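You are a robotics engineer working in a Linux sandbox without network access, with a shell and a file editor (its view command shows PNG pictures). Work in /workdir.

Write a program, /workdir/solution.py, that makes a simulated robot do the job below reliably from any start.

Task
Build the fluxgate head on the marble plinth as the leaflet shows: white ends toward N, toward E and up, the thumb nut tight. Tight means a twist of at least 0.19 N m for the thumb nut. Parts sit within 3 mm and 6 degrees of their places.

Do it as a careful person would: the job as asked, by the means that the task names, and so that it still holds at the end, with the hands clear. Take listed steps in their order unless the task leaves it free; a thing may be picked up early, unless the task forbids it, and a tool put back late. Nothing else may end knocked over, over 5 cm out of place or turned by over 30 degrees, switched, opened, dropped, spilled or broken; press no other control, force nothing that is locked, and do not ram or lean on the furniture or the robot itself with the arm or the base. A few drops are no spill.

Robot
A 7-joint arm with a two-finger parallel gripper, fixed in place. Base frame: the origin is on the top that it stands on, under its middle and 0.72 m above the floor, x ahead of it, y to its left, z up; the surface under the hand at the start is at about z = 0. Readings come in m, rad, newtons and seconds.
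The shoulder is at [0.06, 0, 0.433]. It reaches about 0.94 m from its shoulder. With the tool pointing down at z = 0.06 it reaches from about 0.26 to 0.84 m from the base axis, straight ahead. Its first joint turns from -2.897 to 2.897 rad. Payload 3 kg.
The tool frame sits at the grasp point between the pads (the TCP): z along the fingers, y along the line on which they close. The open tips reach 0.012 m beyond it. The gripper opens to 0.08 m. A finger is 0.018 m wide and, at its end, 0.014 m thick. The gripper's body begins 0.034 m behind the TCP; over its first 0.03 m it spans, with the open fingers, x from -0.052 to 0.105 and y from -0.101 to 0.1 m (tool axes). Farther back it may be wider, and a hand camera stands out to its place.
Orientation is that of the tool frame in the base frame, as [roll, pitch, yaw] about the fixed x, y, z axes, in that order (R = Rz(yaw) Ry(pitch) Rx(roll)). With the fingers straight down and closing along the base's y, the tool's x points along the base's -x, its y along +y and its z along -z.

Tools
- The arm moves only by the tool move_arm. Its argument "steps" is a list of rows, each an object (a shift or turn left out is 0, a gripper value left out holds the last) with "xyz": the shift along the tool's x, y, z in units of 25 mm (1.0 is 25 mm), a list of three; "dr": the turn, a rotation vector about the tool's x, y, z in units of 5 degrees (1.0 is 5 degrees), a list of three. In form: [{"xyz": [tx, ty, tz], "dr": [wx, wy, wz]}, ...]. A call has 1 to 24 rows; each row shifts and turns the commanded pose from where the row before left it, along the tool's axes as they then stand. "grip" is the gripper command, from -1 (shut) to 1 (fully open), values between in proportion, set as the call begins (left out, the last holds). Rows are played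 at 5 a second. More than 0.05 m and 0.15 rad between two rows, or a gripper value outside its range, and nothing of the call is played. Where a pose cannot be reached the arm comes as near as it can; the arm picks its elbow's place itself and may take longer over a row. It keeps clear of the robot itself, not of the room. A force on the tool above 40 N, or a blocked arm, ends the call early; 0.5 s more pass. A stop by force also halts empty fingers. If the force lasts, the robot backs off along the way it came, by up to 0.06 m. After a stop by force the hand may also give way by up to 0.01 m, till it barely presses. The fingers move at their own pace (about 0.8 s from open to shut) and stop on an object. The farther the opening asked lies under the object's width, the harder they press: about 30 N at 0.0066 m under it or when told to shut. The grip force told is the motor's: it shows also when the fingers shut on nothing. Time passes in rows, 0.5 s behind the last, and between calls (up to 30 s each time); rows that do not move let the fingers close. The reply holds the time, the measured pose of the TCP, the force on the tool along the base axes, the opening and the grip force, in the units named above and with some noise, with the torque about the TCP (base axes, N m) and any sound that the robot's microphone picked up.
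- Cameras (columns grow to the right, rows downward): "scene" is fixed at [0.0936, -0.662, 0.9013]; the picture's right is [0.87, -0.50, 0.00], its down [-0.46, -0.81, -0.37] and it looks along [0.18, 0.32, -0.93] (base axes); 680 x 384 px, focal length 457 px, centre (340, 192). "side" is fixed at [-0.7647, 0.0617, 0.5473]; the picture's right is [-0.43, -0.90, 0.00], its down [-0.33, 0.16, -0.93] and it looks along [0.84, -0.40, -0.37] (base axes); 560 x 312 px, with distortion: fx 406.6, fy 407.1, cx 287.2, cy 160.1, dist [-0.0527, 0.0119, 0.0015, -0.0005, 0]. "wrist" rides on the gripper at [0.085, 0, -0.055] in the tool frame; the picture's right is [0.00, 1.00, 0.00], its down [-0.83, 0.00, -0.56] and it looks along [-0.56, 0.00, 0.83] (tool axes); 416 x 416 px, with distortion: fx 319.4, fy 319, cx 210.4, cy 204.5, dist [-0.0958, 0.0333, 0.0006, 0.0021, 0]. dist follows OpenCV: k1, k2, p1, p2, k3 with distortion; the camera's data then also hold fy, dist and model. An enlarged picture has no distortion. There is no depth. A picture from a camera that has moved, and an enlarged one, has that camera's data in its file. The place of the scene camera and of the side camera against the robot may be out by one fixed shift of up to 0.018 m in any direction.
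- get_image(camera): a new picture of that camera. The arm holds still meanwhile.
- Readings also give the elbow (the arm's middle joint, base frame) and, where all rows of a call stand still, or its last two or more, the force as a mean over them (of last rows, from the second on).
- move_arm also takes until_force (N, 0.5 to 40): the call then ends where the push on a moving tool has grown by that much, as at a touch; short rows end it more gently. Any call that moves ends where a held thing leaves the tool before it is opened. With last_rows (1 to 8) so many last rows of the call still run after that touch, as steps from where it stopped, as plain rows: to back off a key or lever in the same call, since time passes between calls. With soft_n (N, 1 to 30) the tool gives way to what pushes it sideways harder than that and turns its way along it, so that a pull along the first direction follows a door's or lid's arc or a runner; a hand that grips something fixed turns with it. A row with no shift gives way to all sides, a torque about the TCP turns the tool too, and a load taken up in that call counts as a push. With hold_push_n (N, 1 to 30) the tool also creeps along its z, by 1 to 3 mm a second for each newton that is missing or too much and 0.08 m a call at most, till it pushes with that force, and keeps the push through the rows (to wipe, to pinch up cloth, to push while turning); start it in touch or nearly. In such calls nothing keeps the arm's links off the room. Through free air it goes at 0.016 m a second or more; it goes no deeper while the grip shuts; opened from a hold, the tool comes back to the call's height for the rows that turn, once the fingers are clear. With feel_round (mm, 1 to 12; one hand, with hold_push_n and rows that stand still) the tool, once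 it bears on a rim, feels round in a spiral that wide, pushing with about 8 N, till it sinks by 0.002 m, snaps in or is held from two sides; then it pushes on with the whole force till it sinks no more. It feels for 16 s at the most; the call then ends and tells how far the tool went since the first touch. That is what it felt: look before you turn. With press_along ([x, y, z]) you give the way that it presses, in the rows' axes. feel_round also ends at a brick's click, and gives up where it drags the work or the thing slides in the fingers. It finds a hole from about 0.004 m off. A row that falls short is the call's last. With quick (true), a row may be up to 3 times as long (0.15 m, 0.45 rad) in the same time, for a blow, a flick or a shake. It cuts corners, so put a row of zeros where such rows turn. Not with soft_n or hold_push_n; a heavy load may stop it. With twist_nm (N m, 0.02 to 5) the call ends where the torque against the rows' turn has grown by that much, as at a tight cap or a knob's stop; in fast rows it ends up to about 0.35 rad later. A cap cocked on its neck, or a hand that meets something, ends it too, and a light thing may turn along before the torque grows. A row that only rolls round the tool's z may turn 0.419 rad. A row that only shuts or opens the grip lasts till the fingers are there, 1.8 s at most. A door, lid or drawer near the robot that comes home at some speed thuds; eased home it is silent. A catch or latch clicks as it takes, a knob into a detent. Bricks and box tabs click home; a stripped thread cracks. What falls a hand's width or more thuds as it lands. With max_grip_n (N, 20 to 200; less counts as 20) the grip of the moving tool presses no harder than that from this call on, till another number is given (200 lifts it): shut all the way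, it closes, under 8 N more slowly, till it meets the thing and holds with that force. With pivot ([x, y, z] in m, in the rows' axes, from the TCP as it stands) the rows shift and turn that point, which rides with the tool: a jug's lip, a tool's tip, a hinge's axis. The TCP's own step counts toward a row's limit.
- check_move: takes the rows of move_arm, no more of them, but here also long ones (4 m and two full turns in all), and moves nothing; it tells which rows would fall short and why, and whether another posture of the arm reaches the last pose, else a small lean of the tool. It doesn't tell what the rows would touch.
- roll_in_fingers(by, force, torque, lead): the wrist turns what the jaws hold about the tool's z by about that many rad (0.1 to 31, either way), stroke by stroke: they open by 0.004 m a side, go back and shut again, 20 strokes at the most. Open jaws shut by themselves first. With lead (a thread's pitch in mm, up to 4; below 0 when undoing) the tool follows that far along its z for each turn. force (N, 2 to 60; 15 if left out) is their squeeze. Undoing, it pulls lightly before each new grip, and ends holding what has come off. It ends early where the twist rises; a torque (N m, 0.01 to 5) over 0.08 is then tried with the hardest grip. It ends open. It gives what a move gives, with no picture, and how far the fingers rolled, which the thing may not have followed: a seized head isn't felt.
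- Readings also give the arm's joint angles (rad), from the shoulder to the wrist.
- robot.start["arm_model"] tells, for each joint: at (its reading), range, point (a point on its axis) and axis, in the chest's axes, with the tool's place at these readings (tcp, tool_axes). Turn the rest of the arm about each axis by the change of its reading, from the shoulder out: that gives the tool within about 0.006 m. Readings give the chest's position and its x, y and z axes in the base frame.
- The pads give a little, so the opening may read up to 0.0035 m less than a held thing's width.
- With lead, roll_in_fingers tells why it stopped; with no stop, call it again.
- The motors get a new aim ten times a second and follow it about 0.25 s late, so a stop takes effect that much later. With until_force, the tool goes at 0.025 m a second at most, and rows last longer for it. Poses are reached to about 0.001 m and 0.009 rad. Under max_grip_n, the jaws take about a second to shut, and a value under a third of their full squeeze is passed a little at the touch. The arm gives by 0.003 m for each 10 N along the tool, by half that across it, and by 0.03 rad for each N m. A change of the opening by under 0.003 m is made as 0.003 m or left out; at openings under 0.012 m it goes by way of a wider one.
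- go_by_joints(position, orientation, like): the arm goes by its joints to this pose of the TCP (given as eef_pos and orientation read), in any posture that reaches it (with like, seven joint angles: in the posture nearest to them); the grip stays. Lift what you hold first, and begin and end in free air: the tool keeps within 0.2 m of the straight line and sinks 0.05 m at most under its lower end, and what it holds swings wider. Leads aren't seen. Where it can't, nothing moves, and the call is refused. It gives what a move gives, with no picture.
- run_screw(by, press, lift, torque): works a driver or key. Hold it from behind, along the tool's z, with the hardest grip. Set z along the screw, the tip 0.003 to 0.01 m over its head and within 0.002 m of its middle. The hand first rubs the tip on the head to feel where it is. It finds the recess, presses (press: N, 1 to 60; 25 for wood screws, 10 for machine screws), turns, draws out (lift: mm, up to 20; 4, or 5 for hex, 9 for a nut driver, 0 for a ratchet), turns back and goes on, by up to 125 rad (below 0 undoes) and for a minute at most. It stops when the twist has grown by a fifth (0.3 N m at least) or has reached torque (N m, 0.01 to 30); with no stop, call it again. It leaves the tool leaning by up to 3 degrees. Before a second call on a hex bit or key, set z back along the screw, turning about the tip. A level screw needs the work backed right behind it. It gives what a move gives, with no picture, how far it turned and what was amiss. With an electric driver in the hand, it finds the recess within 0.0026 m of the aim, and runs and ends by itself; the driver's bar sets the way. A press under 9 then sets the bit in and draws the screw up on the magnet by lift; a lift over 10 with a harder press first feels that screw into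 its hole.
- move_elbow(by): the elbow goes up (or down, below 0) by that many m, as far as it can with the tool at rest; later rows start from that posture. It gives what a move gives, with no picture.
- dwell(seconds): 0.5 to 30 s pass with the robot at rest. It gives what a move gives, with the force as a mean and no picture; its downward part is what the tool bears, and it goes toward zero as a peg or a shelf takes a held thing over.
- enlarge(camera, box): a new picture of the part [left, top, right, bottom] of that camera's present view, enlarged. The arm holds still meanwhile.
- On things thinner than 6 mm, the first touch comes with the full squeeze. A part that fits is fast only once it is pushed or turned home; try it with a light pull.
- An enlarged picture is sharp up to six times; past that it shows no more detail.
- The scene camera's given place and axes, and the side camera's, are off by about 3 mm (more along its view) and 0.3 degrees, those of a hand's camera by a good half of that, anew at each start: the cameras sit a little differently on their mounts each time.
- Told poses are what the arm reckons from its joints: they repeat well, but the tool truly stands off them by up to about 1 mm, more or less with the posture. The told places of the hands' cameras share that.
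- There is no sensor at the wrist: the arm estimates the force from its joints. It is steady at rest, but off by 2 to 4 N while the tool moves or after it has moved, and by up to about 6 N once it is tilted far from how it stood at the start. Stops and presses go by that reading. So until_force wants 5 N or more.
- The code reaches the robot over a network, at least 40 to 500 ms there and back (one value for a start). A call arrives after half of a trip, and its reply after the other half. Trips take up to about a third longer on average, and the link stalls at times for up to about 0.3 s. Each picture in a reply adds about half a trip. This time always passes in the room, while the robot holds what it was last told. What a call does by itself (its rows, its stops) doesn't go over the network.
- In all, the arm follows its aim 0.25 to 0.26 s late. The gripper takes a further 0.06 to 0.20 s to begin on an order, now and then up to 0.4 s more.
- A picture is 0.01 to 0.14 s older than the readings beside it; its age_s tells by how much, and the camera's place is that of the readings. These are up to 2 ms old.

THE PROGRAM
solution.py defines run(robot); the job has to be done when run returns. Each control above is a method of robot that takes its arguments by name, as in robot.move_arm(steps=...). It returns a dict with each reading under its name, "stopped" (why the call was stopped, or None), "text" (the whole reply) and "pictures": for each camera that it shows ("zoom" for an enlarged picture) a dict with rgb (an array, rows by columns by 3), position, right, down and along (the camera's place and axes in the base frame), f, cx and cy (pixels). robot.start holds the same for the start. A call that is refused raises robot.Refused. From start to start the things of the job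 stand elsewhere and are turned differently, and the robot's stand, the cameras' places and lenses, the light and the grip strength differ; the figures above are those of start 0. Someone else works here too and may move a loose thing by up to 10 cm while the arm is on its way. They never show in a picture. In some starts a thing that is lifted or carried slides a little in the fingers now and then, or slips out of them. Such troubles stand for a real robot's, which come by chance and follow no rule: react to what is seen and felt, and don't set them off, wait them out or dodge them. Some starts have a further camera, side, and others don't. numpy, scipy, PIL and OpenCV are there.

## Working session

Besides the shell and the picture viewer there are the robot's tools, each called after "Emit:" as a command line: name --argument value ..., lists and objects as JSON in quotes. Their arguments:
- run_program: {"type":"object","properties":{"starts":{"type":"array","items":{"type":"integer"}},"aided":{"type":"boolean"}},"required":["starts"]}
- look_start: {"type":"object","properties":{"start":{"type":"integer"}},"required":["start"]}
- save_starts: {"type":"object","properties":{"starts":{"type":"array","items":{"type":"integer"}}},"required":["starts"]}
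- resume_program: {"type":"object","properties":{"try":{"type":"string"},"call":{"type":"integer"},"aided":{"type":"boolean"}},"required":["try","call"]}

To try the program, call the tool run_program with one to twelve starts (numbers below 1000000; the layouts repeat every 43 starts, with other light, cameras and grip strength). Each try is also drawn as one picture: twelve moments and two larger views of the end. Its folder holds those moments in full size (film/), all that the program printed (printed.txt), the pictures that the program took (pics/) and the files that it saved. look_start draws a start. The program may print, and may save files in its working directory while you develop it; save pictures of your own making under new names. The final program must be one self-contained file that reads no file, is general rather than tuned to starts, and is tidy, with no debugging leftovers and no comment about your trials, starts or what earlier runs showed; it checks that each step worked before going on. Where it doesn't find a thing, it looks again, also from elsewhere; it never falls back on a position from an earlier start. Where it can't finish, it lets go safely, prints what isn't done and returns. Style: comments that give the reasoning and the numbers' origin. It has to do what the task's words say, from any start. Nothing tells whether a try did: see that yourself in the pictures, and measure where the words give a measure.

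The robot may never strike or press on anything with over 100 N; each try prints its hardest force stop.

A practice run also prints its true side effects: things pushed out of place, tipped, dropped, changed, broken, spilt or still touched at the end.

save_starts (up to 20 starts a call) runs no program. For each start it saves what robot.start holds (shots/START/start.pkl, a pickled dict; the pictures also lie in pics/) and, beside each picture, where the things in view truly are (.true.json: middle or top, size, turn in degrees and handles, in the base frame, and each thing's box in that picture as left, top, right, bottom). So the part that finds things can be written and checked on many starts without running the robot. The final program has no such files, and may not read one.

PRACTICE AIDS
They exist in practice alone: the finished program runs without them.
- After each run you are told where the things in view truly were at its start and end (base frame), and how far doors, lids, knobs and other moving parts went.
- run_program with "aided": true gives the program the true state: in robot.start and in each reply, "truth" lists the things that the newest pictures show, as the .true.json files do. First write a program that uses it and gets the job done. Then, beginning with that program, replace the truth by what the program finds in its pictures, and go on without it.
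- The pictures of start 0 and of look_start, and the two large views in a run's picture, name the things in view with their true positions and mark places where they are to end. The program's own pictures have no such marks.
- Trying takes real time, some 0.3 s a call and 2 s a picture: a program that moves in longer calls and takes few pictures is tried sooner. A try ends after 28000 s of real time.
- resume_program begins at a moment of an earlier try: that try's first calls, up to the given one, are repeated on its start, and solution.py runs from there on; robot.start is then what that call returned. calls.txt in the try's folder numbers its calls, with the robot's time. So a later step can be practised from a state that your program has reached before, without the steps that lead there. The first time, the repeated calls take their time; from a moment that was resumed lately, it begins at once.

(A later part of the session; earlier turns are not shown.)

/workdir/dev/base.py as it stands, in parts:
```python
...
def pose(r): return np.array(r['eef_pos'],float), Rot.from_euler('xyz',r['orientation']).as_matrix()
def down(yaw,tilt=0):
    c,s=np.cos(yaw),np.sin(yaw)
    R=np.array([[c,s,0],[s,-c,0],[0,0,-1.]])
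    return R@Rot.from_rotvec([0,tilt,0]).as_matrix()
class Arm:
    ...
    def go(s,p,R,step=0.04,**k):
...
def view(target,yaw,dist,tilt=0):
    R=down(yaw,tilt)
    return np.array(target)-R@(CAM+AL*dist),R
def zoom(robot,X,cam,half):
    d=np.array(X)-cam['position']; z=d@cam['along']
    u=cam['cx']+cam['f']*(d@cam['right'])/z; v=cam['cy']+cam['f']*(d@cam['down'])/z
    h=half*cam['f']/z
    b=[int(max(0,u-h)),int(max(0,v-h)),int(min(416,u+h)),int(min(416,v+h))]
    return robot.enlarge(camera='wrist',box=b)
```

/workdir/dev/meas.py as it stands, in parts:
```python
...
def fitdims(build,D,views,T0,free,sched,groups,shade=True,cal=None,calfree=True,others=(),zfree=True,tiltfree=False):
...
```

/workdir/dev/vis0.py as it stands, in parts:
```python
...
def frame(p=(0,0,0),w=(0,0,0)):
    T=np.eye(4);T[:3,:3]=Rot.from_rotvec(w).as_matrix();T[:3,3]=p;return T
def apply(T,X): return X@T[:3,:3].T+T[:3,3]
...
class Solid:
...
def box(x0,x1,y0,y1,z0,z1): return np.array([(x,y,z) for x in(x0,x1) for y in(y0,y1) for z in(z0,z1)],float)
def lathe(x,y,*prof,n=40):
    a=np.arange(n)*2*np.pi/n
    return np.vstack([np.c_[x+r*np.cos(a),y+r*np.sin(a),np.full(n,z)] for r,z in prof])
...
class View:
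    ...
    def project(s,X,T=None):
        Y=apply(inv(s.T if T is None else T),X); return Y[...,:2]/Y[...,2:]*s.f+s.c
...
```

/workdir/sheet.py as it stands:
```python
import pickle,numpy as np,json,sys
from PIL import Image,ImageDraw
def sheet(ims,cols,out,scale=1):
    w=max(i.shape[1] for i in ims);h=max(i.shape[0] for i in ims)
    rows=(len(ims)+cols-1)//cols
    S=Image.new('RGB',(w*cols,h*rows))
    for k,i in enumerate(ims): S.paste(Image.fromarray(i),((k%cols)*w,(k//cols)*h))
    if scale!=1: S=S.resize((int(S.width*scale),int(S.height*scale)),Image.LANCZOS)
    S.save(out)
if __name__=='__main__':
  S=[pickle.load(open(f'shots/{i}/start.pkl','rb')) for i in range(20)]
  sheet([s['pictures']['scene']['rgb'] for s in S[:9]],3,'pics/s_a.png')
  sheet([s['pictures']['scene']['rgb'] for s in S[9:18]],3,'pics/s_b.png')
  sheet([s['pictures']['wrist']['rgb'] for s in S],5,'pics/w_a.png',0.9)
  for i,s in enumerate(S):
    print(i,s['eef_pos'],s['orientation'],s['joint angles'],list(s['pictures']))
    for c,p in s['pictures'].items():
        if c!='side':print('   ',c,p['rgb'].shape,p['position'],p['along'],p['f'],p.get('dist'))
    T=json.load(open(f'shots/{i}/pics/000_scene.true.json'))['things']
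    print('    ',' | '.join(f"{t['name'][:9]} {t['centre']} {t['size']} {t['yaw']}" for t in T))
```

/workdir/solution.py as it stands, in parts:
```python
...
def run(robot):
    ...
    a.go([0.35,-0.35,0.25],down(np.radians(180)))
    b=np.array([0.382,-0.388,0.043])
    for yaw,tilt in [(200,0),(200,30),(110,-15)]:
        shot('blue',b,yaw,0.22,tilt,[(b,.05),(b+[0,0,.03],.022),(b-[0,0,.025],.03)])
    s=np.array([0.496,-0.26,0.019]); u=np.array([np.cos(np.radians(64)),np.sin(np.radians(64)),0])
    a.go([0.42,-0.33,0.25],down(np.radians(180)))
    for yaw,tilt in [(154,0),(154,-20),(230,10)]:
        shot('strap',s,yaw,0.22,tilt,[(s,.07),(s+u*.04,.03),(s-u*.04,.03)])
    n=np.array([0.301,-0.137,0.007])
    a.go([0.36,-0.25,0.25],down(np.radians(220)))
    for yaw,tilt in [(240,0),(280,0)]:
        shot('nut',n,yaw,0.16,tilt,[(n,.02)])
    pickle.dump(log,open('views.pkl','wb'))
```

View /workdir/pics/v.png

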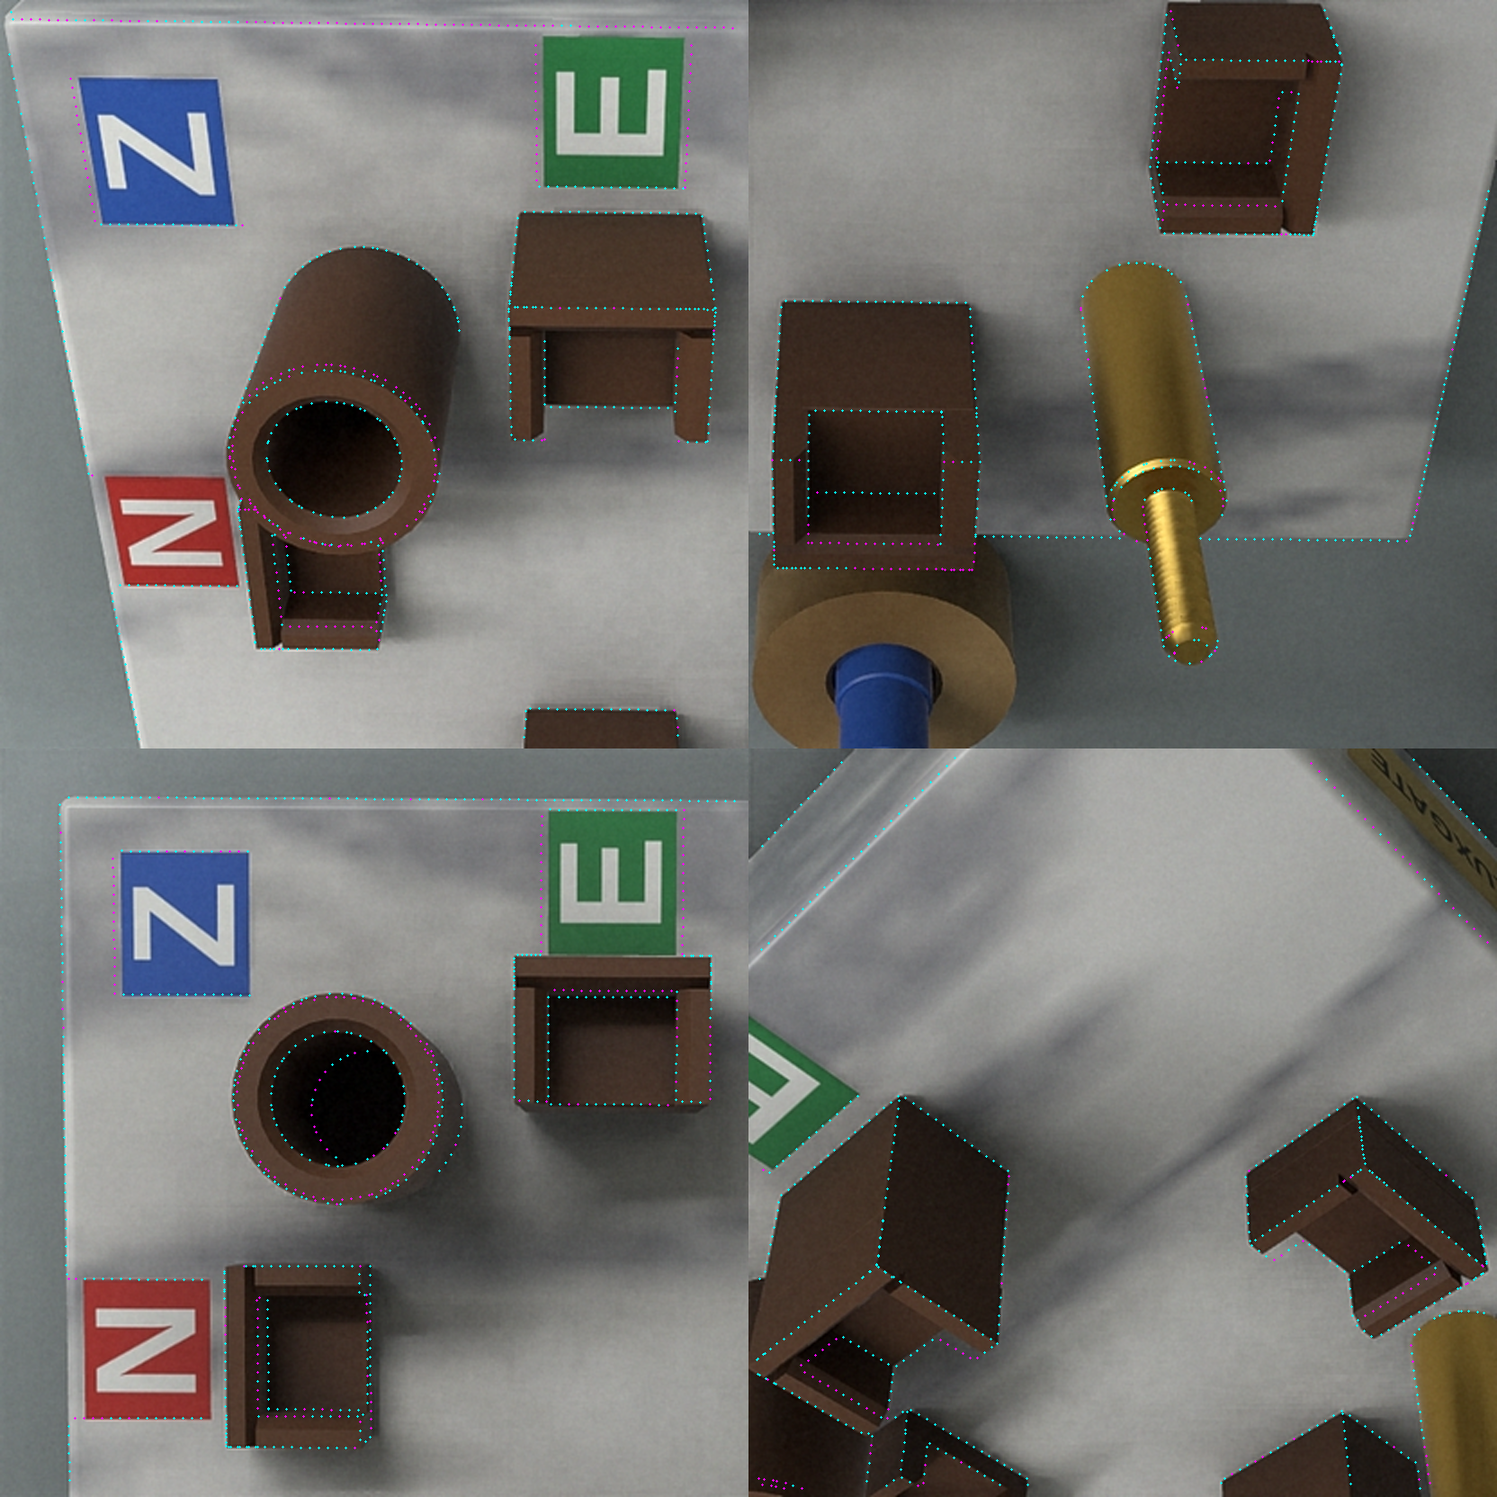

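```bash
cd /workdir; cat > dev/meas2.py <<'E'
import sys,pickle; sys.path[:0]=['dev','.']
from meas import *
d,T,C=pickle.load(open('dev/pl.pkl','rb'))
L=pickle.load(open('runs/005_start4/views.pkl','rb'))
def get(name):
    views=[];groups=[];g=0
    for l in L:
        if l[0]==name:
            for z in l[4]: views.append(View(z));groups.append(g)
            g+=1
    return views,groups
mk=lambda S,H,lazy:([Solid(V,p,lazy) for V,p in S],[Solid(V,p,lazy) for V,p in H])
def blue(d,lazy):
    return mk([(lathe(0,0,(d['R'],0),(d['R'],d['H'])),'wood'),(lathe(0,0,(d['r1'],d['H']-.1),(d['r1'],d['z1'])),'blue'),(lathe(0,0,(d['r'],d['z1']),(d['r'],d['z2'])),'blue'),(lathe(0,0,(d['rc'],d['z2']),(d['rc'],d['z3'])),'copper'),
      (lathe(0,0,(d['r'],d['z3']),(d['r'],d['z4'])),'blue'),(lathe(0,0,(d['rw'],d['z4']),(d['rw'],d['z5']),(d['rt'],d['z6'])),'white')],[],lazy)
v,g=get('blue'); sc=[(4,0),(3,0),(2,0),(1.5,0),(1,1),(.6,1),(.6,1)]
D=dict(R=22,H=20,r1=8,z1=23,r=7.5,z2=37,rc=7.3,z3=50,z4=66,rw=8,z5=79,rt=6.5,z6=81)
o=fitdims(blue,D,v,frame((.382,-.388,0)),list(D),sc,g,cal=C,calfree=False,zfree=False); ims=[o[3][i] for i in(6,7)]
def strap(d,lazy):
    return mk([(np.vstack([lathe(48.1,0,(d['R'],d['z0']),(d['R'],d['z1'])),lathe(-48.1,0,(d['r'],d['z0']),(d['r'],d['z1']))]),'black'),
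     (box(d['x']-38,d['x']+38,-20,20,0,d['b']),'wood'),(box(d['x']+d['u0'],d['x']+d['u1'],-d['uw'],d['uw'],d['b'],14),'wood'),(box(d['x']-d['u1'],d['x']-d['u0'],-d['uw'],d['uw'],d['b'],14),'wood')],
     [(lathe(d['hx'],0,(d['H'],d['z0']+d['c0']),(d['H'],d['z1']-d['c1'])),'black'),(lathe(-d['hx'],0,(d['h'],d['z0']+d['c0']),(d['h'],d['z1']-d['c1'])),'black'),
      (lathe(d['hx'],0,(d['H']+1.2,d['z0']-.01),(d['H'],d['z0']+d['c0']+.01)),'black'),(lathe(-d['hx'],0,(d['h']+1.2,d['z0']-.01),(d['h'],d['z0']+d['c0']+.01)),'black'),
      (lathe(d['hx'],0,(d['H']+1.2,d['z1']+.01),(d['H'],d['z1']-d['c1']-.01)),'black'),(lathe(-d['hx'],0,(d['h']+1.2,d['z1']+.01),(d['h'],d['z1']-d['c1']-.01)),'black')],lazy)
def strap2(d,lazy):
    S,H=strap(d,lazy); return S,[H[i] for i in (4,5,0,1,2,3)]
v,g=get('strap')
D=dict(R=15,r=11,z0=14,z1=23,x=0,b=4,u0=26,u1=36,uw=19,hx=48.1,H=8.7,h=3.7,c0=1.2,c1=1.2)
o=fitdims(strap2,D,v,frame((.495,-.262,0),(0,0,np.radians(64))),list(D),sc,g,cal=C,calfree=False,zfree=False); ims+=[o[3][i] for i in(1,2,8)]
def nut(d,lazy): return mk([(lathe(0,0,(d['r'],0),(d['r'],d['z']-.5),(d['r']-.5,d['z'])),'brass')],[(lathe(0,0,(d['h'],-.1),(d['h'],d['z'])),'dark')],lazy)
v,g=get('nut');D=dict(r=12.8,z=13,h=3)
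o=fitdims(nut,D,v,frame((.301,-.137,0)),list(D),sc,g,cal=C,calfree=False,zfree=False); ims+=[o[3][0]]
sheet.sheet(ims,3,'pics/v.png',0.6)
E
python3 dev/meas2.py | grep -v reach
cat dev/base.py > solution.py; cat >> solution.py <<'E'
def ez(robot,name,X,half):
    cam=robot.start['pictures'][name]; H,W=cam['rgb'].shape[:2]
    d=np.array(X)-cam['position']; z=d@cam['along']
    u=cam['cx']+cam['f']*(d@cam['right'])/z; v=cam['cy']+cam['f']*(d@cam['down'])/z
    h=half*cam['f']/z
    return robot.enlarge(camera=name,box=[int(u-h),int(v-h),int(u+h),int(v+h)])['pictures']['zoom']
def run(robot):
    a=Arm(robot); log=[]
    def shot(name,c,yaw,dist,tilt,boxes):
        p,R=view(c,np.radians(yaw),dist,np.radians(tilt))
        r=a.go(p,R); a.last=robot.dwell(seconds=0.5)
        g=robot.get_image(camera='wrist')['pictures']['wrist']
        zs=[zoom(robot,X,g,h)['pictures']['zoom'] for X,h in boxes]
        log.append((name,a.last['eef_pos'],a.last['orientation'],g,zs))
    s=np.array([0.213,-0.122,0.008]); u=np.array([np.cos(np.radians(-168)),np.sin(np.radians(-168)),0])
    P=np.array([0.15,-0.36,0.2])
    for yaw in (-25,65,110,155):
        a.go(P,down(np.radians(yaw+(0)))) if yaw>0 else (a.go(P,down(np.radians(90))),a.go(P,down(np.radians(yaw))))
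        a.last=robot.dwell(seconds=0.5)
        log.append(('hand',a.last['eef_pos'],a.last['orientation'],None,[ez(robot,'side',P+[0,0,.07],.11)]))
    s=np.array([0.093,-0.215,0.008]); u=np.array([np.cos(np.radians(101)),np.sin(np.radians(101)),0])
    for yaw,tilt in [(190,0),(240,0),(280,0)]:
        shot('green',s,yaw,0.2,tilt,[(s,.06),(s+u*.035,.025),(s-u*.035,.025)])
    a.go([0.14,-0.25,0.1],down(np.radians(240)))
    for g in (1,-0.35,-0.62):
        a.last=robot.move_arm(steps=[{}],grip=g); a.last=robot.dwell(seconds=0.5); print(a.last['grip_width'])
        log.append(('fing',a.last['eef_pos'],a.last['orientation'],a.last['grip_width'],[robot.enlarge(camera='wrist',box=[0,0,416,416])['pictures']['zoom'],robot.enlarge(camera='wrist',box=[110,216,310,416])['pictures']['zoom']]))
    print({k:v for k,v in log[-1][4][0].items() if k!='rgb'})
    pickle.dump(log,open('views.pkl','wb'))
E
```

```text
R=22.01(0.02) H=19.96(0.07) r1=7.98(0.04) z1=24.44(0.09) r=7.17(0.02) z2=38.88(0.10) rc=6.94(0.03) z3=52.72(0.08) z4=66.73(0.08) rw=8.02(0.01) z5=78.94(0.07) rt=6.21(0.02) z6=80.78(0.07)
pose [ 382.34 -387.28    0.  ] [ 0.01 -0.01 -0.64] cal [ 0. -0. -0.] [ 0. -0. -0.]
shifts [[-0.27, -0.02, 0.03], [0.09, 0.01, 0.2], [0.19, 0.01, -0.45]]
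R=15.10(0.02) r=11.09(0.02) z0=13.53(0.05) z1=22.59(0.04) x=-0.06(0.03) b=3.88(0.05) u0=25.28(0.04) u1=34.67(0.07) uw=19.69(0.04) hx=48.24(0.03) H=8.65(0.02) h=3.52(0.03) c0=1.10(0.07) c1=1.02(0.04)
pose [ 495.39 -261.78    0.  ] [-0.  -0.  64.4] cal [-0. -0.  0.] [ 0. -0. -0.]
shifts [[-0.11, 0.2, -0.02], [-0.03, -0.04, -0.25], [0.15, -0.16, -0.12]]
r=13.32(0.02) z=8.84(0.06) h=3.12(0.03)
pose [ 300.96 -133.89    0.  ] [-0.    0.    1.02] cal [ 0. -0.  0.] [ 0.  0. -0.]
shifts [[-0.99, 0.22, -0.18], [0.99, -0.22, -0.3]]
```

Emit:
run_program --starts '[4]' --aided true

```text
start 4: the program ran to its end; ended at 39 s after 44 calls; force stops 0; side effects: none; picture: runs/006_start4/film.png
truly, at the start (base frame, m): marble plinth middle [0.284, -0.299, 0.05], turned 137.0 degrees; fluxgate sensor middle [0.213, -0.122, 0.008], turned -168.0 degrees; fluxgate sensor middle [0.093, -0.215, 0.008], turned 101.0 degrees; fluxgate sensor middle [0.382, -0.388, 0.043], turned -75.0 degrees; clamp strap middle [0.496, -0.26, 0.019], turned 64.0 degrees; thumb nut middle [0.301, -0.137, 0.007], turned -94.0 degrees
truly, at the end (base frame, m): marble plinth middle [0.284, -0.299, 0.05], turned 137.0 degrees; fluxgate sensor middle [0.213, -0.122, 0.008], turned -168.0 degrees; fluxgate sensor middle [0.093, -0.215, 0.008], turned 101.0 degrees; fluxgate sensor middle [0.382, -0.388, 0.043], turned -75.0 degrees; clamp strap middle [0.496, -0.26, 0.019], turned 64.0 degrees; thumb nut middle [0.301, -0.137, 0.007], turned -94.0 degrees; sensor block middle [0.383, -0.388, 0.01], turned -75.0 degrees; strap rest middle [0.495, -0.262, 0.007], turned 64.0 degrees; leaflet middle [0.475, -0.009, 0.133], turned -36.0 degrees
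go [ 0.15 -0.36  0.2 ] err [ 0.9  0.4 -0.3] [-0.    0.21  0.01] None t 3.1 F [-0.1, -1.8, 0.8] w 0.08 [-1.62, 0.017, 0.291, 2.815, -0.028, 0.309, 0.269]
go [ 0.15 -0.36  0.2 ] err [-0.4  0.2 -0.3] [ 0.03 -0.14 -0.27] None t 9.5 F [1.2, -1.5, 0.4] w 0.08 [0.318, 0.588, -1.424, 2.719, 1.122, 0.66, 1.482]
go [ 0.15 -0.36  0.2 ] err [-0.7 -0.2  0. ] [0.06 0.13 0.32] None t 13.7 F [1.7, -0.3, -1.4] w 0.08 [0.232, 0.284, -1.395, 2.768, 0.733, 0.424, 0.159]
go [ 0.15 -0.36  0.2 ] err [0.3 0.2 0. ] [-0.28 -0.08  0.18] None t 16.8 F [-1.1, -0.4, -1.3] w 0.08 [0.154, 0.14, -1.377, 2.803, 0.431, 0.335, -0.412]
go [ 0.15 -0.36  0.2 ] err [-0.4  0.  -0.3] [-0.02 -0.12  0.21] None t 19.9 F [-0.7, 0.7, -1.0] w 0.08 [-0.026, 0.061, -1.255, 2.815, 0.192, 0.312, -1.03]
go [ 0.0659 -0.2198  0.1184] err [-0.3  0.3  0.8] [-0.09 -0.02 -0.23] None t 23.1 F [0.0, -0.6, 0.0] w 0.08 [-0.703, 0.309, -0.414, 2.906, 1.958, 0.131, -3.232]
go [ 0.0792 -0.2388  0.1184] err [0.5 0.2 0.1] [0.14 0.02 0.31] None t 26.6 F [0.0, 0.0, -1.0] w 0.08 [0.305, 0.86, -1.122, 2.951, 1.852, 0.792, -3.646]
go [ 0.0978 -0.2421  0.1184] err [-7.1  1.7  0.1] [ -0.29   0.08 -16.6 ] None t 29.3 F [-2.3, -1.7, -1.6] w 0.08 [0.859, 1.723, -0.969, 3.028, 2.183, 1.653, -3.643]
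go [ 0.14 -0.25  0.1 ] err [-0.3  0.4  0.2] [0.38 0.08 0.02] None t 32.0 F [-1.5, -1.6, -1.0] w 0.08 [0.75, 1.473, -1.063, 2.908, 2.04, 1.365, -3.229]
0.08
0.026
0.0152
{'position': array([ 0.0982, -0.3244,  0.1543]), 'right': array([-0.8673,  0.4978,  0.0039]), 'down': array([0.4123, 0.7138, 0.5661]), 'along': array([ 0.279 ,  0.4926, -0.8243]), 'f': 298.2, 'cx': 211.7, 'cy': 204.7, 'age_s': 0.08}
```

View /workdir/pics/v.png

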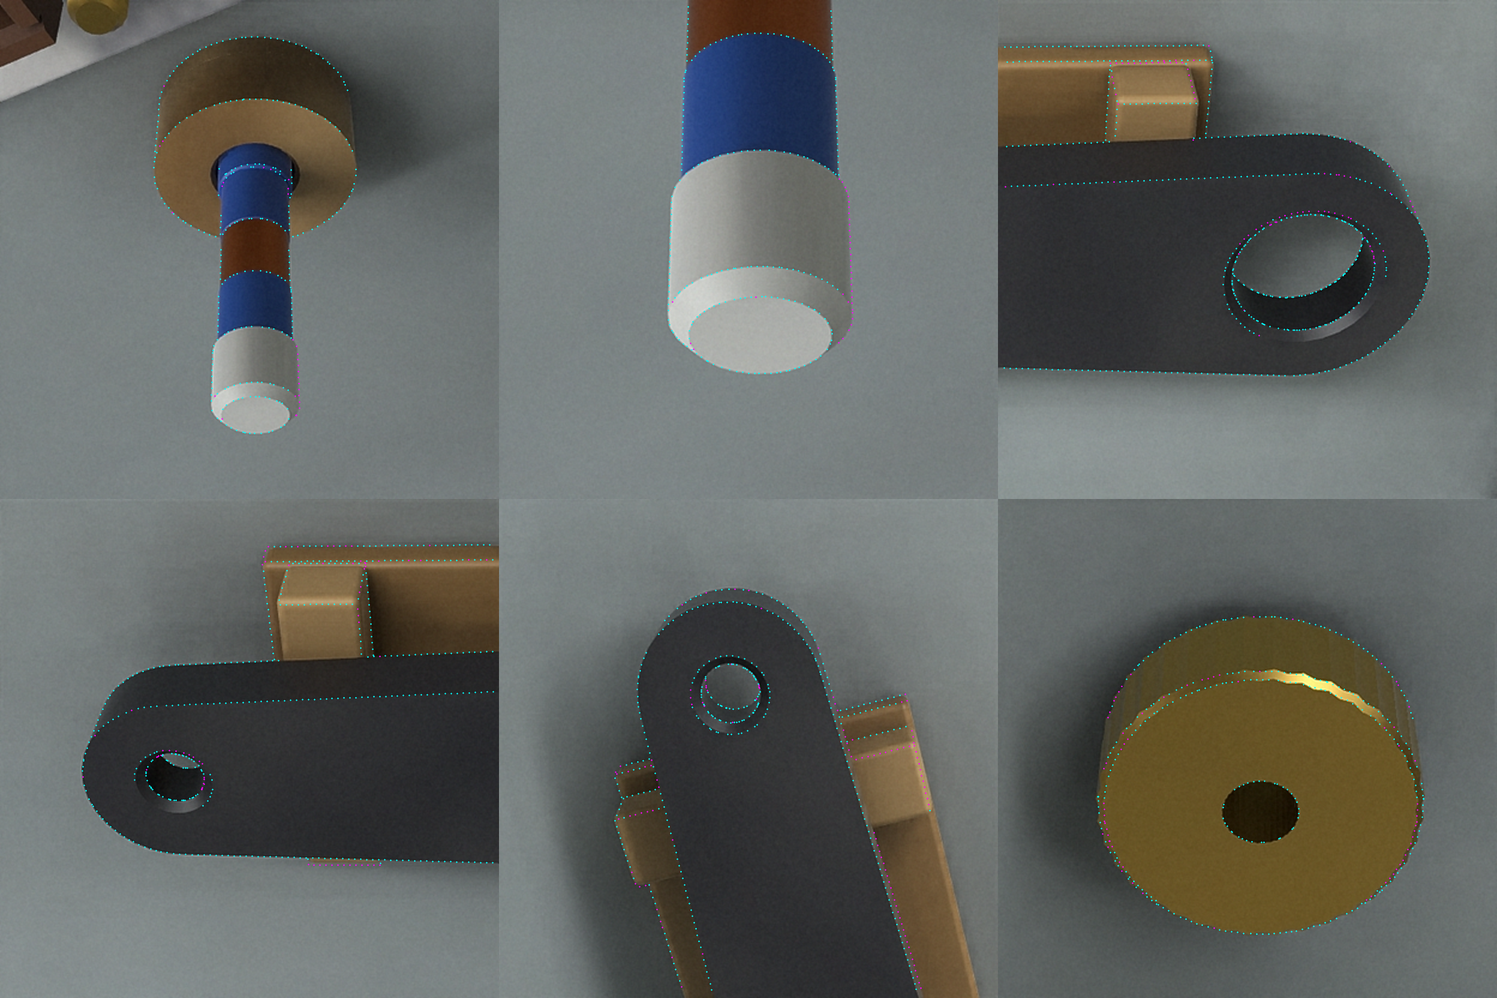

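```bash
cd /workdir; python3 -c "
import pickle,sheet,numpy as np,cv2
L=pickle.load(open('runs/006_start4/views.pkl','rb'))
ims=[]
for l in L[:4]:
    im=l[4][0]['rgb']; h,w=im.shape[:2]; ims.append(cv2.resize(im[:,(w-h)//2:(w+h)//2],(416,416),interpolation=cv2.INTER_CUBIC))
ims+=[L[4][4][0]['rgb'],L[4][4][1]['rgb'],L[4][4][2]['rgb'],L[5][4][0]['rgb']]
ims+=[L[7][4][0]['rgb'],L[8][4][0]['rgb'],L[8][4][1]['rgb'],L[9][4][1]['rgb']]
sheet.sheet(ims,4,'pics/v.png',1)"
```

```text
(no output)
```

View /workdir/pics/v.png

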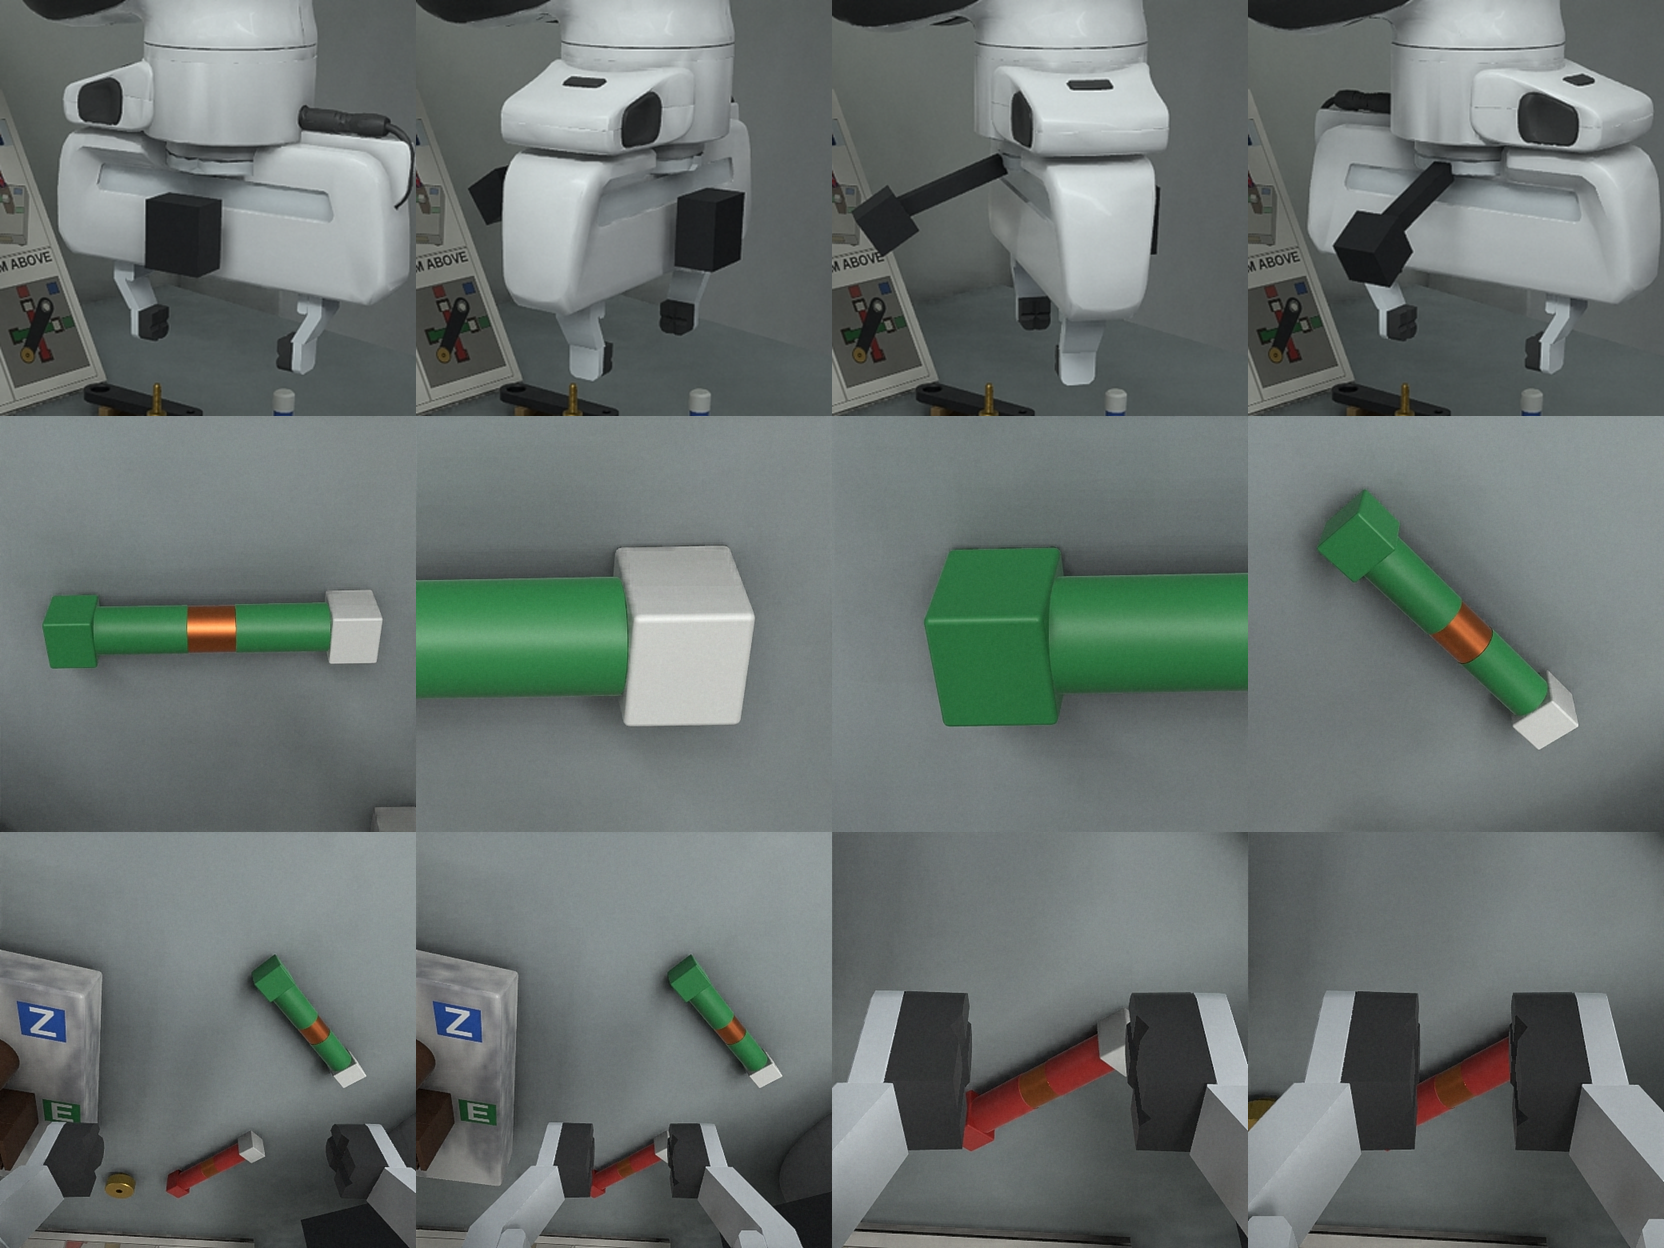

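```bash
cd /workdir; cat > dev/meas3.py <<'E'
import sys,pickle,json; sys.path[:0]=['dev','.']
from meas import *
import vis0
d,T,C=pickle.load(open('dev/pl.pkl','rb'))
L=pickle.load(open('runs/006_start4/views.pkl','rb'))
mk=lambda S,H,lazy:([Solid(V,p,lazy) for V,p in S],[Solid(V,p,lazy) for V,p in H])
X=lambda V:V[:,[2,0,1]]+[0,0,8]
def sens(d,lazy):
    h=d['h']
    return mk([(box(d['a'],d['b'],-h,h,8-h,8+h),'white'),(box(-d['b'],-d['a'],-h,h,8-h,8+h),'green'),(X(lathe(0,0,(d['r'],d['c']),(d['r'],d['a']))),'green'),(X(lathe(0,0,(d['r'],-d['c']),(d['r'],-d['a']))),'green'),(X(lathe(0,0,(d['rc'],d['c']),(d['rc'],-d['c']))),'copper')],[],lazy)
v=[];g=[]
for i in (4,5):
    for z in L[i][4]: v.append(View(z));g.append(i-4)
D=dict(h=8,a=34,b=48,r=7.1,c=7,rc=7)
o=fitdims(sens,D,v,frame((.093,-.215,0),(0,0,np.radians(101))),list(D),[(3,0),(2,0),(1.5,0),(1,1),(.6,1)],g,cal=C,calfree=False,zfree=False)
ims=[]
for i in (2,10,13,17):
    s=pickle.load(open(f'shots/{i}/start.pkl','rb')); V=View(s['pictures']['scene']); im=cv2.resize(V.rgb,None,fx=1.4,fy=1.4)
    def poly(P,c): cv2.polylines(im,[np.round(V.project(np.array(P))*1.4).astype(np.int32)],True,c,1)
    for t in json.load(open(f'shots/{i}/pics/000_scene.true.json'))['things']:
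        F=frame([*t['centre'][:2],0],[0,0,np.radians(t['yaw'])])
        if t['name']=='leaflet': poly(apply(F,np.array([(-.21,-.0965,0),(.21,-.0965,0),(.21,.04,.265),(-.21,.04,.265)])),(255,0,0))
        if t['name']=='marble plinth': poly(apply(F,np.array([(-.078,-.078,.04),(.078,-.078,.04),(.078,.078,.04),(-.078,.078,.04)])),(255,0,0))
    poly([(-.17,-.15,.1),(.17,-.15,.1),(.17,.15,.1),(-.17,.15,.1)],(0,255,0))
    ims.append(im)
sheet.sheet(ims,2,'pics/v.png',0.9)
E
python3 dev/meas3.py | grep -v reach
```

```text
h=7.75(0.02) a=34.12(0.04) b=47.93(0.05) r=6.99(0.02) c=7.03(0.04) rc=6.83(0.06)
pose [  93.11 -214.77    0.  ] [  0.    -0.   101.38] cal [-0. -0.  0.] [ 0. -0. -0.]
shifts [[-0.04, -0.01, 0.12], [0.04, 0.01, -0.13]]
```

View /workdir/pics/v.png

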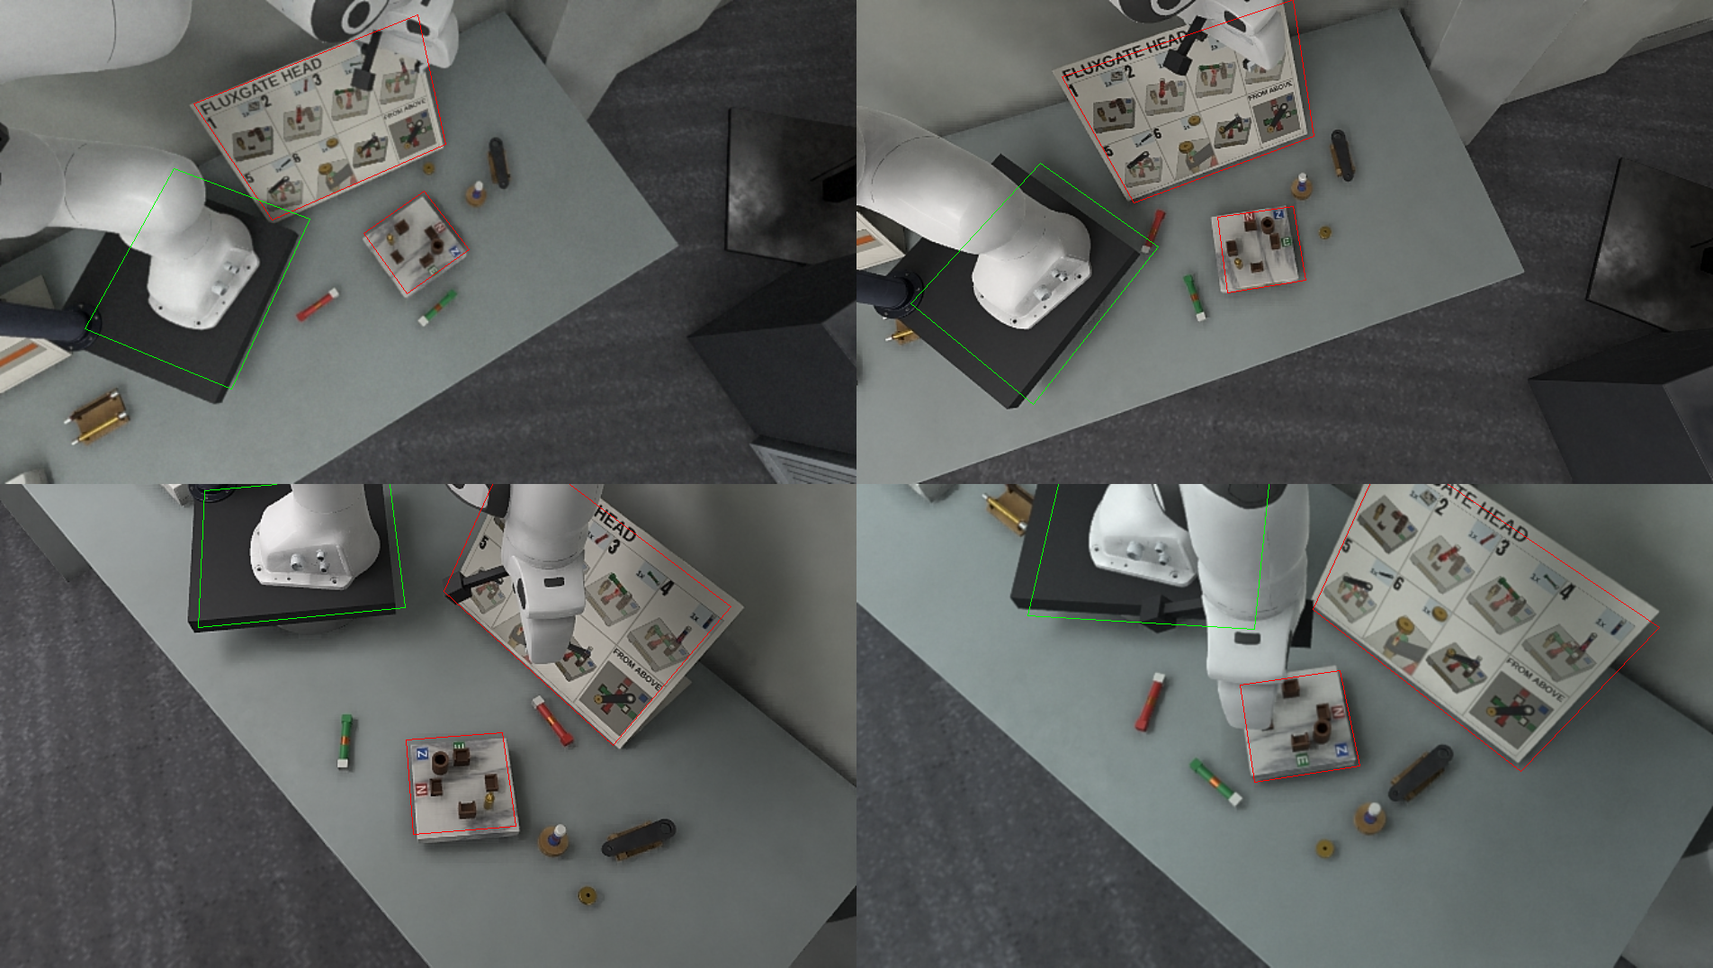

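```bash
cd /workdir; cat dev/base.py > solution.py; cat >> solution.py <<'E'
def run(robot):
    a=Arm(robot)
    def rep(tag,r,p,R):
        q,Q=pose(r); print(tag,((q-p)*1e3).round(1),np.degrees(Rot.from_matrix(Q@R.T).as_rotvec()).round(2),r['stopped'],'t',r['t'],r['contact_force'],r['joint angles'])
    p=np.array([0.4,-0.2,0.2]);R=down(np.radians(200))
    r=robot.go_by_joints(position=list(p),orientation=list(Rot.from_matrix(R).as_euler('xyz')),like=[-0.5,0,0,2.7,0,0.4,-0.9]); rep('gbj',r,p,R); print(r['text'])
    r=robot.dwell(seconds=0.5); rep('dwell',r,p,R)
    rng=np.random.default_rng(0)
    seq=[(0,0,0),(0,0,20),(0,0,0),(0,0,10),(0,0,5),(0,0,2),(0,0,2),(.5,0,0),(.5,0,0),(.5,0,0),(-.5,0,0),(-.5,0,0),(0,.5,0),(0,.5,0),(0,-.5,0),(0,-1,0),(0,0,10),(0,0,-40),(30,0,0),(0,0,10),(0,30,0),(0,0,10),(-30,0,0),(0,0,10),(0,-30,0),(0,0,10)]
    for d in seq:
        d=np.array(d)*1e-3; p=p+R@d
        r=robot.move_arm(steps=[{'xyz':list(d/0.025)}]); rep(str(d*1e3),r,p,R)
        r=robot.dwell(seconds=0.5); q,Q=pose(r); print('      dw',((q-p)*1e3).round(1))
    for k in range(3):
        d=np.array([0,0,.01]); p=p+R@d
        r=robot.move_arm(steps=[{'xyz':list(d/0.025/5)}]*5+[{}]*2,until_force=6); rep('slow',r,p,R)
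    p=np.array([0.3,-0.05,0.2]);R=down(np.radians(80))
    r=robot.go_by_joints(position=list(p),orientation=list(Rot.from_matrix(R).as_euler('xyz')),like=[-0.2,0,0,2.9,0,0.2,1.5]); rep('gbj',r,p,R)
    n=np.array([0.301,-0.137,0.007])
    p,R=view(n,np.radians(60),0.2,np.radians(-38))
    print(p)
    try:
        r=robot.go_by_joints(position=list(p),orientation=list(Rot.from_matrix(R).as_euler('xyz')),like=[0.2,0,0,2.9,0,0.2,1.5]); rep('gbj',r,p,R)
    except robot.Refused as e: print('refused',e)
E
python3 - <<'E'
s=open('/workdir/solution.py').read()
s=s[:s.index("    n=np.array([0.301")]
s+='''    r=robot.enlarge(camera='side',box=[0,0,560,312])
    cam=r['pictures']['zoom']; d=np.array([0.301,-0.137,0.007])-cam['position']; z=d@cam['along']
    cam=robot.start['pictures']['side']
    u=cam['cx']+cam['f']*(d@cam['right'])/z; v=cam['cy']+cam['f']*(d@cam['down'])/z
    robot.enlarge(camera='side',box=[int(u-25),int(v-15),int(u+25),int(v+15)])
'''
open('/workdir/solution.py','w').write(s)
E
```

```text
(no output)
```

Emit:
run_program --starts '[4]' --aided true

```text
start 4: the program ran to its end; ended at 60 s after 60 calls; force stops 0; side effects: none; picture: runs/007_start4/film.png
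truly, at the start (base frame, m): marble plinth middle [0.284, -0.299, 0.05], turned 137.0 degrees; fluxgate sensor middle [0.213, -0.122, 0.008], turned -168.0 degrees; fluxgate sensor middle [0.093, -0.215, 0.008], turned 101.0 degrees; fluxgate sensor middle [0.382, -0.388, 0.043], turned -75.0 degrees; clamp strap middle [0.496, -0.26, 0.019], turned 64.0 degrees; thumb nut middle [0.301, -0.137, 0.007], turned -94.0 degrees
truly, at the end (base frame, m): marble plinth middle [0.284, -0.299, 0.05], turned 137.0 degrees; fluxgate sensor middle [0.213, -0.122, 0.008], turned -168.0 degrees; fluxgate sensor middle [0.093, -0.215, 0.008], turned 101.0 degrees; fluxgate sensor middle [0.382, -0.388, 0.043], turned -75.0 degrees; clamp strap middle [0.496, -0.26, 0.019], turned 64.0 degrees; thumb nut middle [0.301, -0.137, 0.007], turned -94.0 degrees; leaflet middle [0.475, -0.009, 0.133], turned -36.0 degrees; strap rest middle [0.495, -0.262, 0.007], turned 64.0 degrees; sensor block middle [0.383, -0.388, 0.01], turned -75.0 degrees
5, -1.2] [-0.565, 0.201, 0.03, 2.728, -0.016, 0.213, -0.867]
      dw [-0.1 -0.2  0.2]
[ 0.  -0.5  0. ] [-0.3  0.3  0.1] [ 0.11 -0.02 -0.14] None t 29.5 [0.6, -1.6, -1.0] [-0.567, 0.201, 0.03, 2.728, -0.016, 0.213, -0.869]
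      dw [-0.3  0.3  0.2]
[ 0. -1.  0.] [-0.  -0.2  0.1] [ 0.11 -0.02 -0.2 ] None t 31.3 [0.0, -0.6, -1.2] [-0.569, 0.204, 0.03, 2.724, -0.016, 0.215, -0.871]
      dw [-0.  -0.2  0.1]
[ 0.  0. 10.] [-0.6  0.3 -0.5] [ 0.11 -0.02 -0.14] None t 33.1 [-0.3, -0.2, -1.0] [-0.565, 0.241, 0.026, 2.719, -0.019, 0.183, -0.867]
      dw [-0.6  0.3 -0.4]
[  0.   0. -40.] [-0.5  0.  -0.8] [ 0.11 -0.02 -0.14] None t 34.9 [-0.1, -0.8, -0.7] [-0.574, 0.098, 0.038, 2.742, -0.002, 0.302, -0.88]
      dw [-0.2 -0.4 -0.5]
[30.  0.  0.] [-0.6 -0.2  0.3] [ 0.14 -0.13 -0.14] None t 36.7 [0.1, -0.5, -0.4] [-0.611, 0.058, 0.014, 2.8, 0.012, 0.283, -0.955]
      dw [-0.3  0.   0.2]
[ 0.  0. 10.] [-0.   0.   0.5] [ 0.11 -0.02 -0.14] None t 38.5 [-0.7, -0.3, 0.8] [-0.607, 0.096, 0.012, 2.793, 0.005, 0.253, -0.948]
      dw [-0.3  0.2  0.3]
[ 0. 30.  0.] [-0.2 -0.5  0.6] [ 0.04 -0.05 -0.14] None t 40.3 [1.2, -2.2, -2.3] [-0.578, 0.051, 0.03, 2.868, 0.0, 0.222, -0.895]
      dw [-0.   0.1  0.4]
[ 0.  0. 10.] [ 0.4  0.2 -0.3] [ 0.11 -0.02 -0.14] None t 42.1 [-2.0, -0.9, -0.2] [-0.576, 0.094, 0.028, 2.859, 0.0, 0.188, -0.894]
      dw [ 0.3  0.2 -0.2]
[-30.   0.   0.] [ 0.4 -0.   0. ] [ 0.09  0.03 -0.2 ] None t 43.9 [-1.0, -0.8, -1.5] [-0.527, 0.129, 0.04, 2.8, -0.017, 0.216, -0.815]
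      dw [-0.   0.1 -0.1]
[ 0.  0. 10.] [ 0.1 -0.   0. ] [ 0.11 -0.02 -0.14] None t 45.7 [-1.7, -1.3, -0.8] [-0.527, 0.166, 0.038, 2.794, -0.019, 0.182, -0.817]
      dw [-0.   0.1 -0.1]
[  0. -30.   0.] [-0.8 -0.1 -0.1] [ 0.34  0.   -0.08] None t 47.5 [0.3, 0.6, -1.4] [-0.571, 0.202, 0.031, 2.724, -0.01, 0.216, -0.876]
      dw [-0.6  0.   0.1]
[ 0.  0. 10.] [-0.4  0.   0.4] [ 0.12 -0.08 -0.08] None t 49.2 [0.6, -1.2, -1.3] [-0.565, 0.237, 0.024, 2.719, -0.017, 0.185, -0.869]
      dw [-0.6  0.1  0.4]
slow [-0.1 -0.3  0.3] [ 0.12 -0.08 -0.08] None t 52.2 [0.4, -1.9, 0.0] [-0.562, 0.276, 0.023, 2.709, -0.021, 0.157, -0.867]
slow [-0.  -0.2  0.1] [ 0.12 -0.08 -0.08] None t 54.2 [0.3, -0.9, -0.5] [-0.56, 0.312, 0.019, 2.702, -0.023, 0.129, -0.866]
slow [-0.3 -0.3 -0.2] [ 0.12 -0.08 -0.08] None t 56.1 [-1.1, -0.4, 0.7] [-0.557, 0.349, 0.016, 2.691, -0.026, 0.101, -0.864]
gbj [0.2 0.5 0.5] [-0.32 -0.15 -0.13] None t 60.0 [-0.1, -0.8, -2.1] [-1.403, 0.379, 1.445, 2.775, 2.229, -0.489, -0.511]
```

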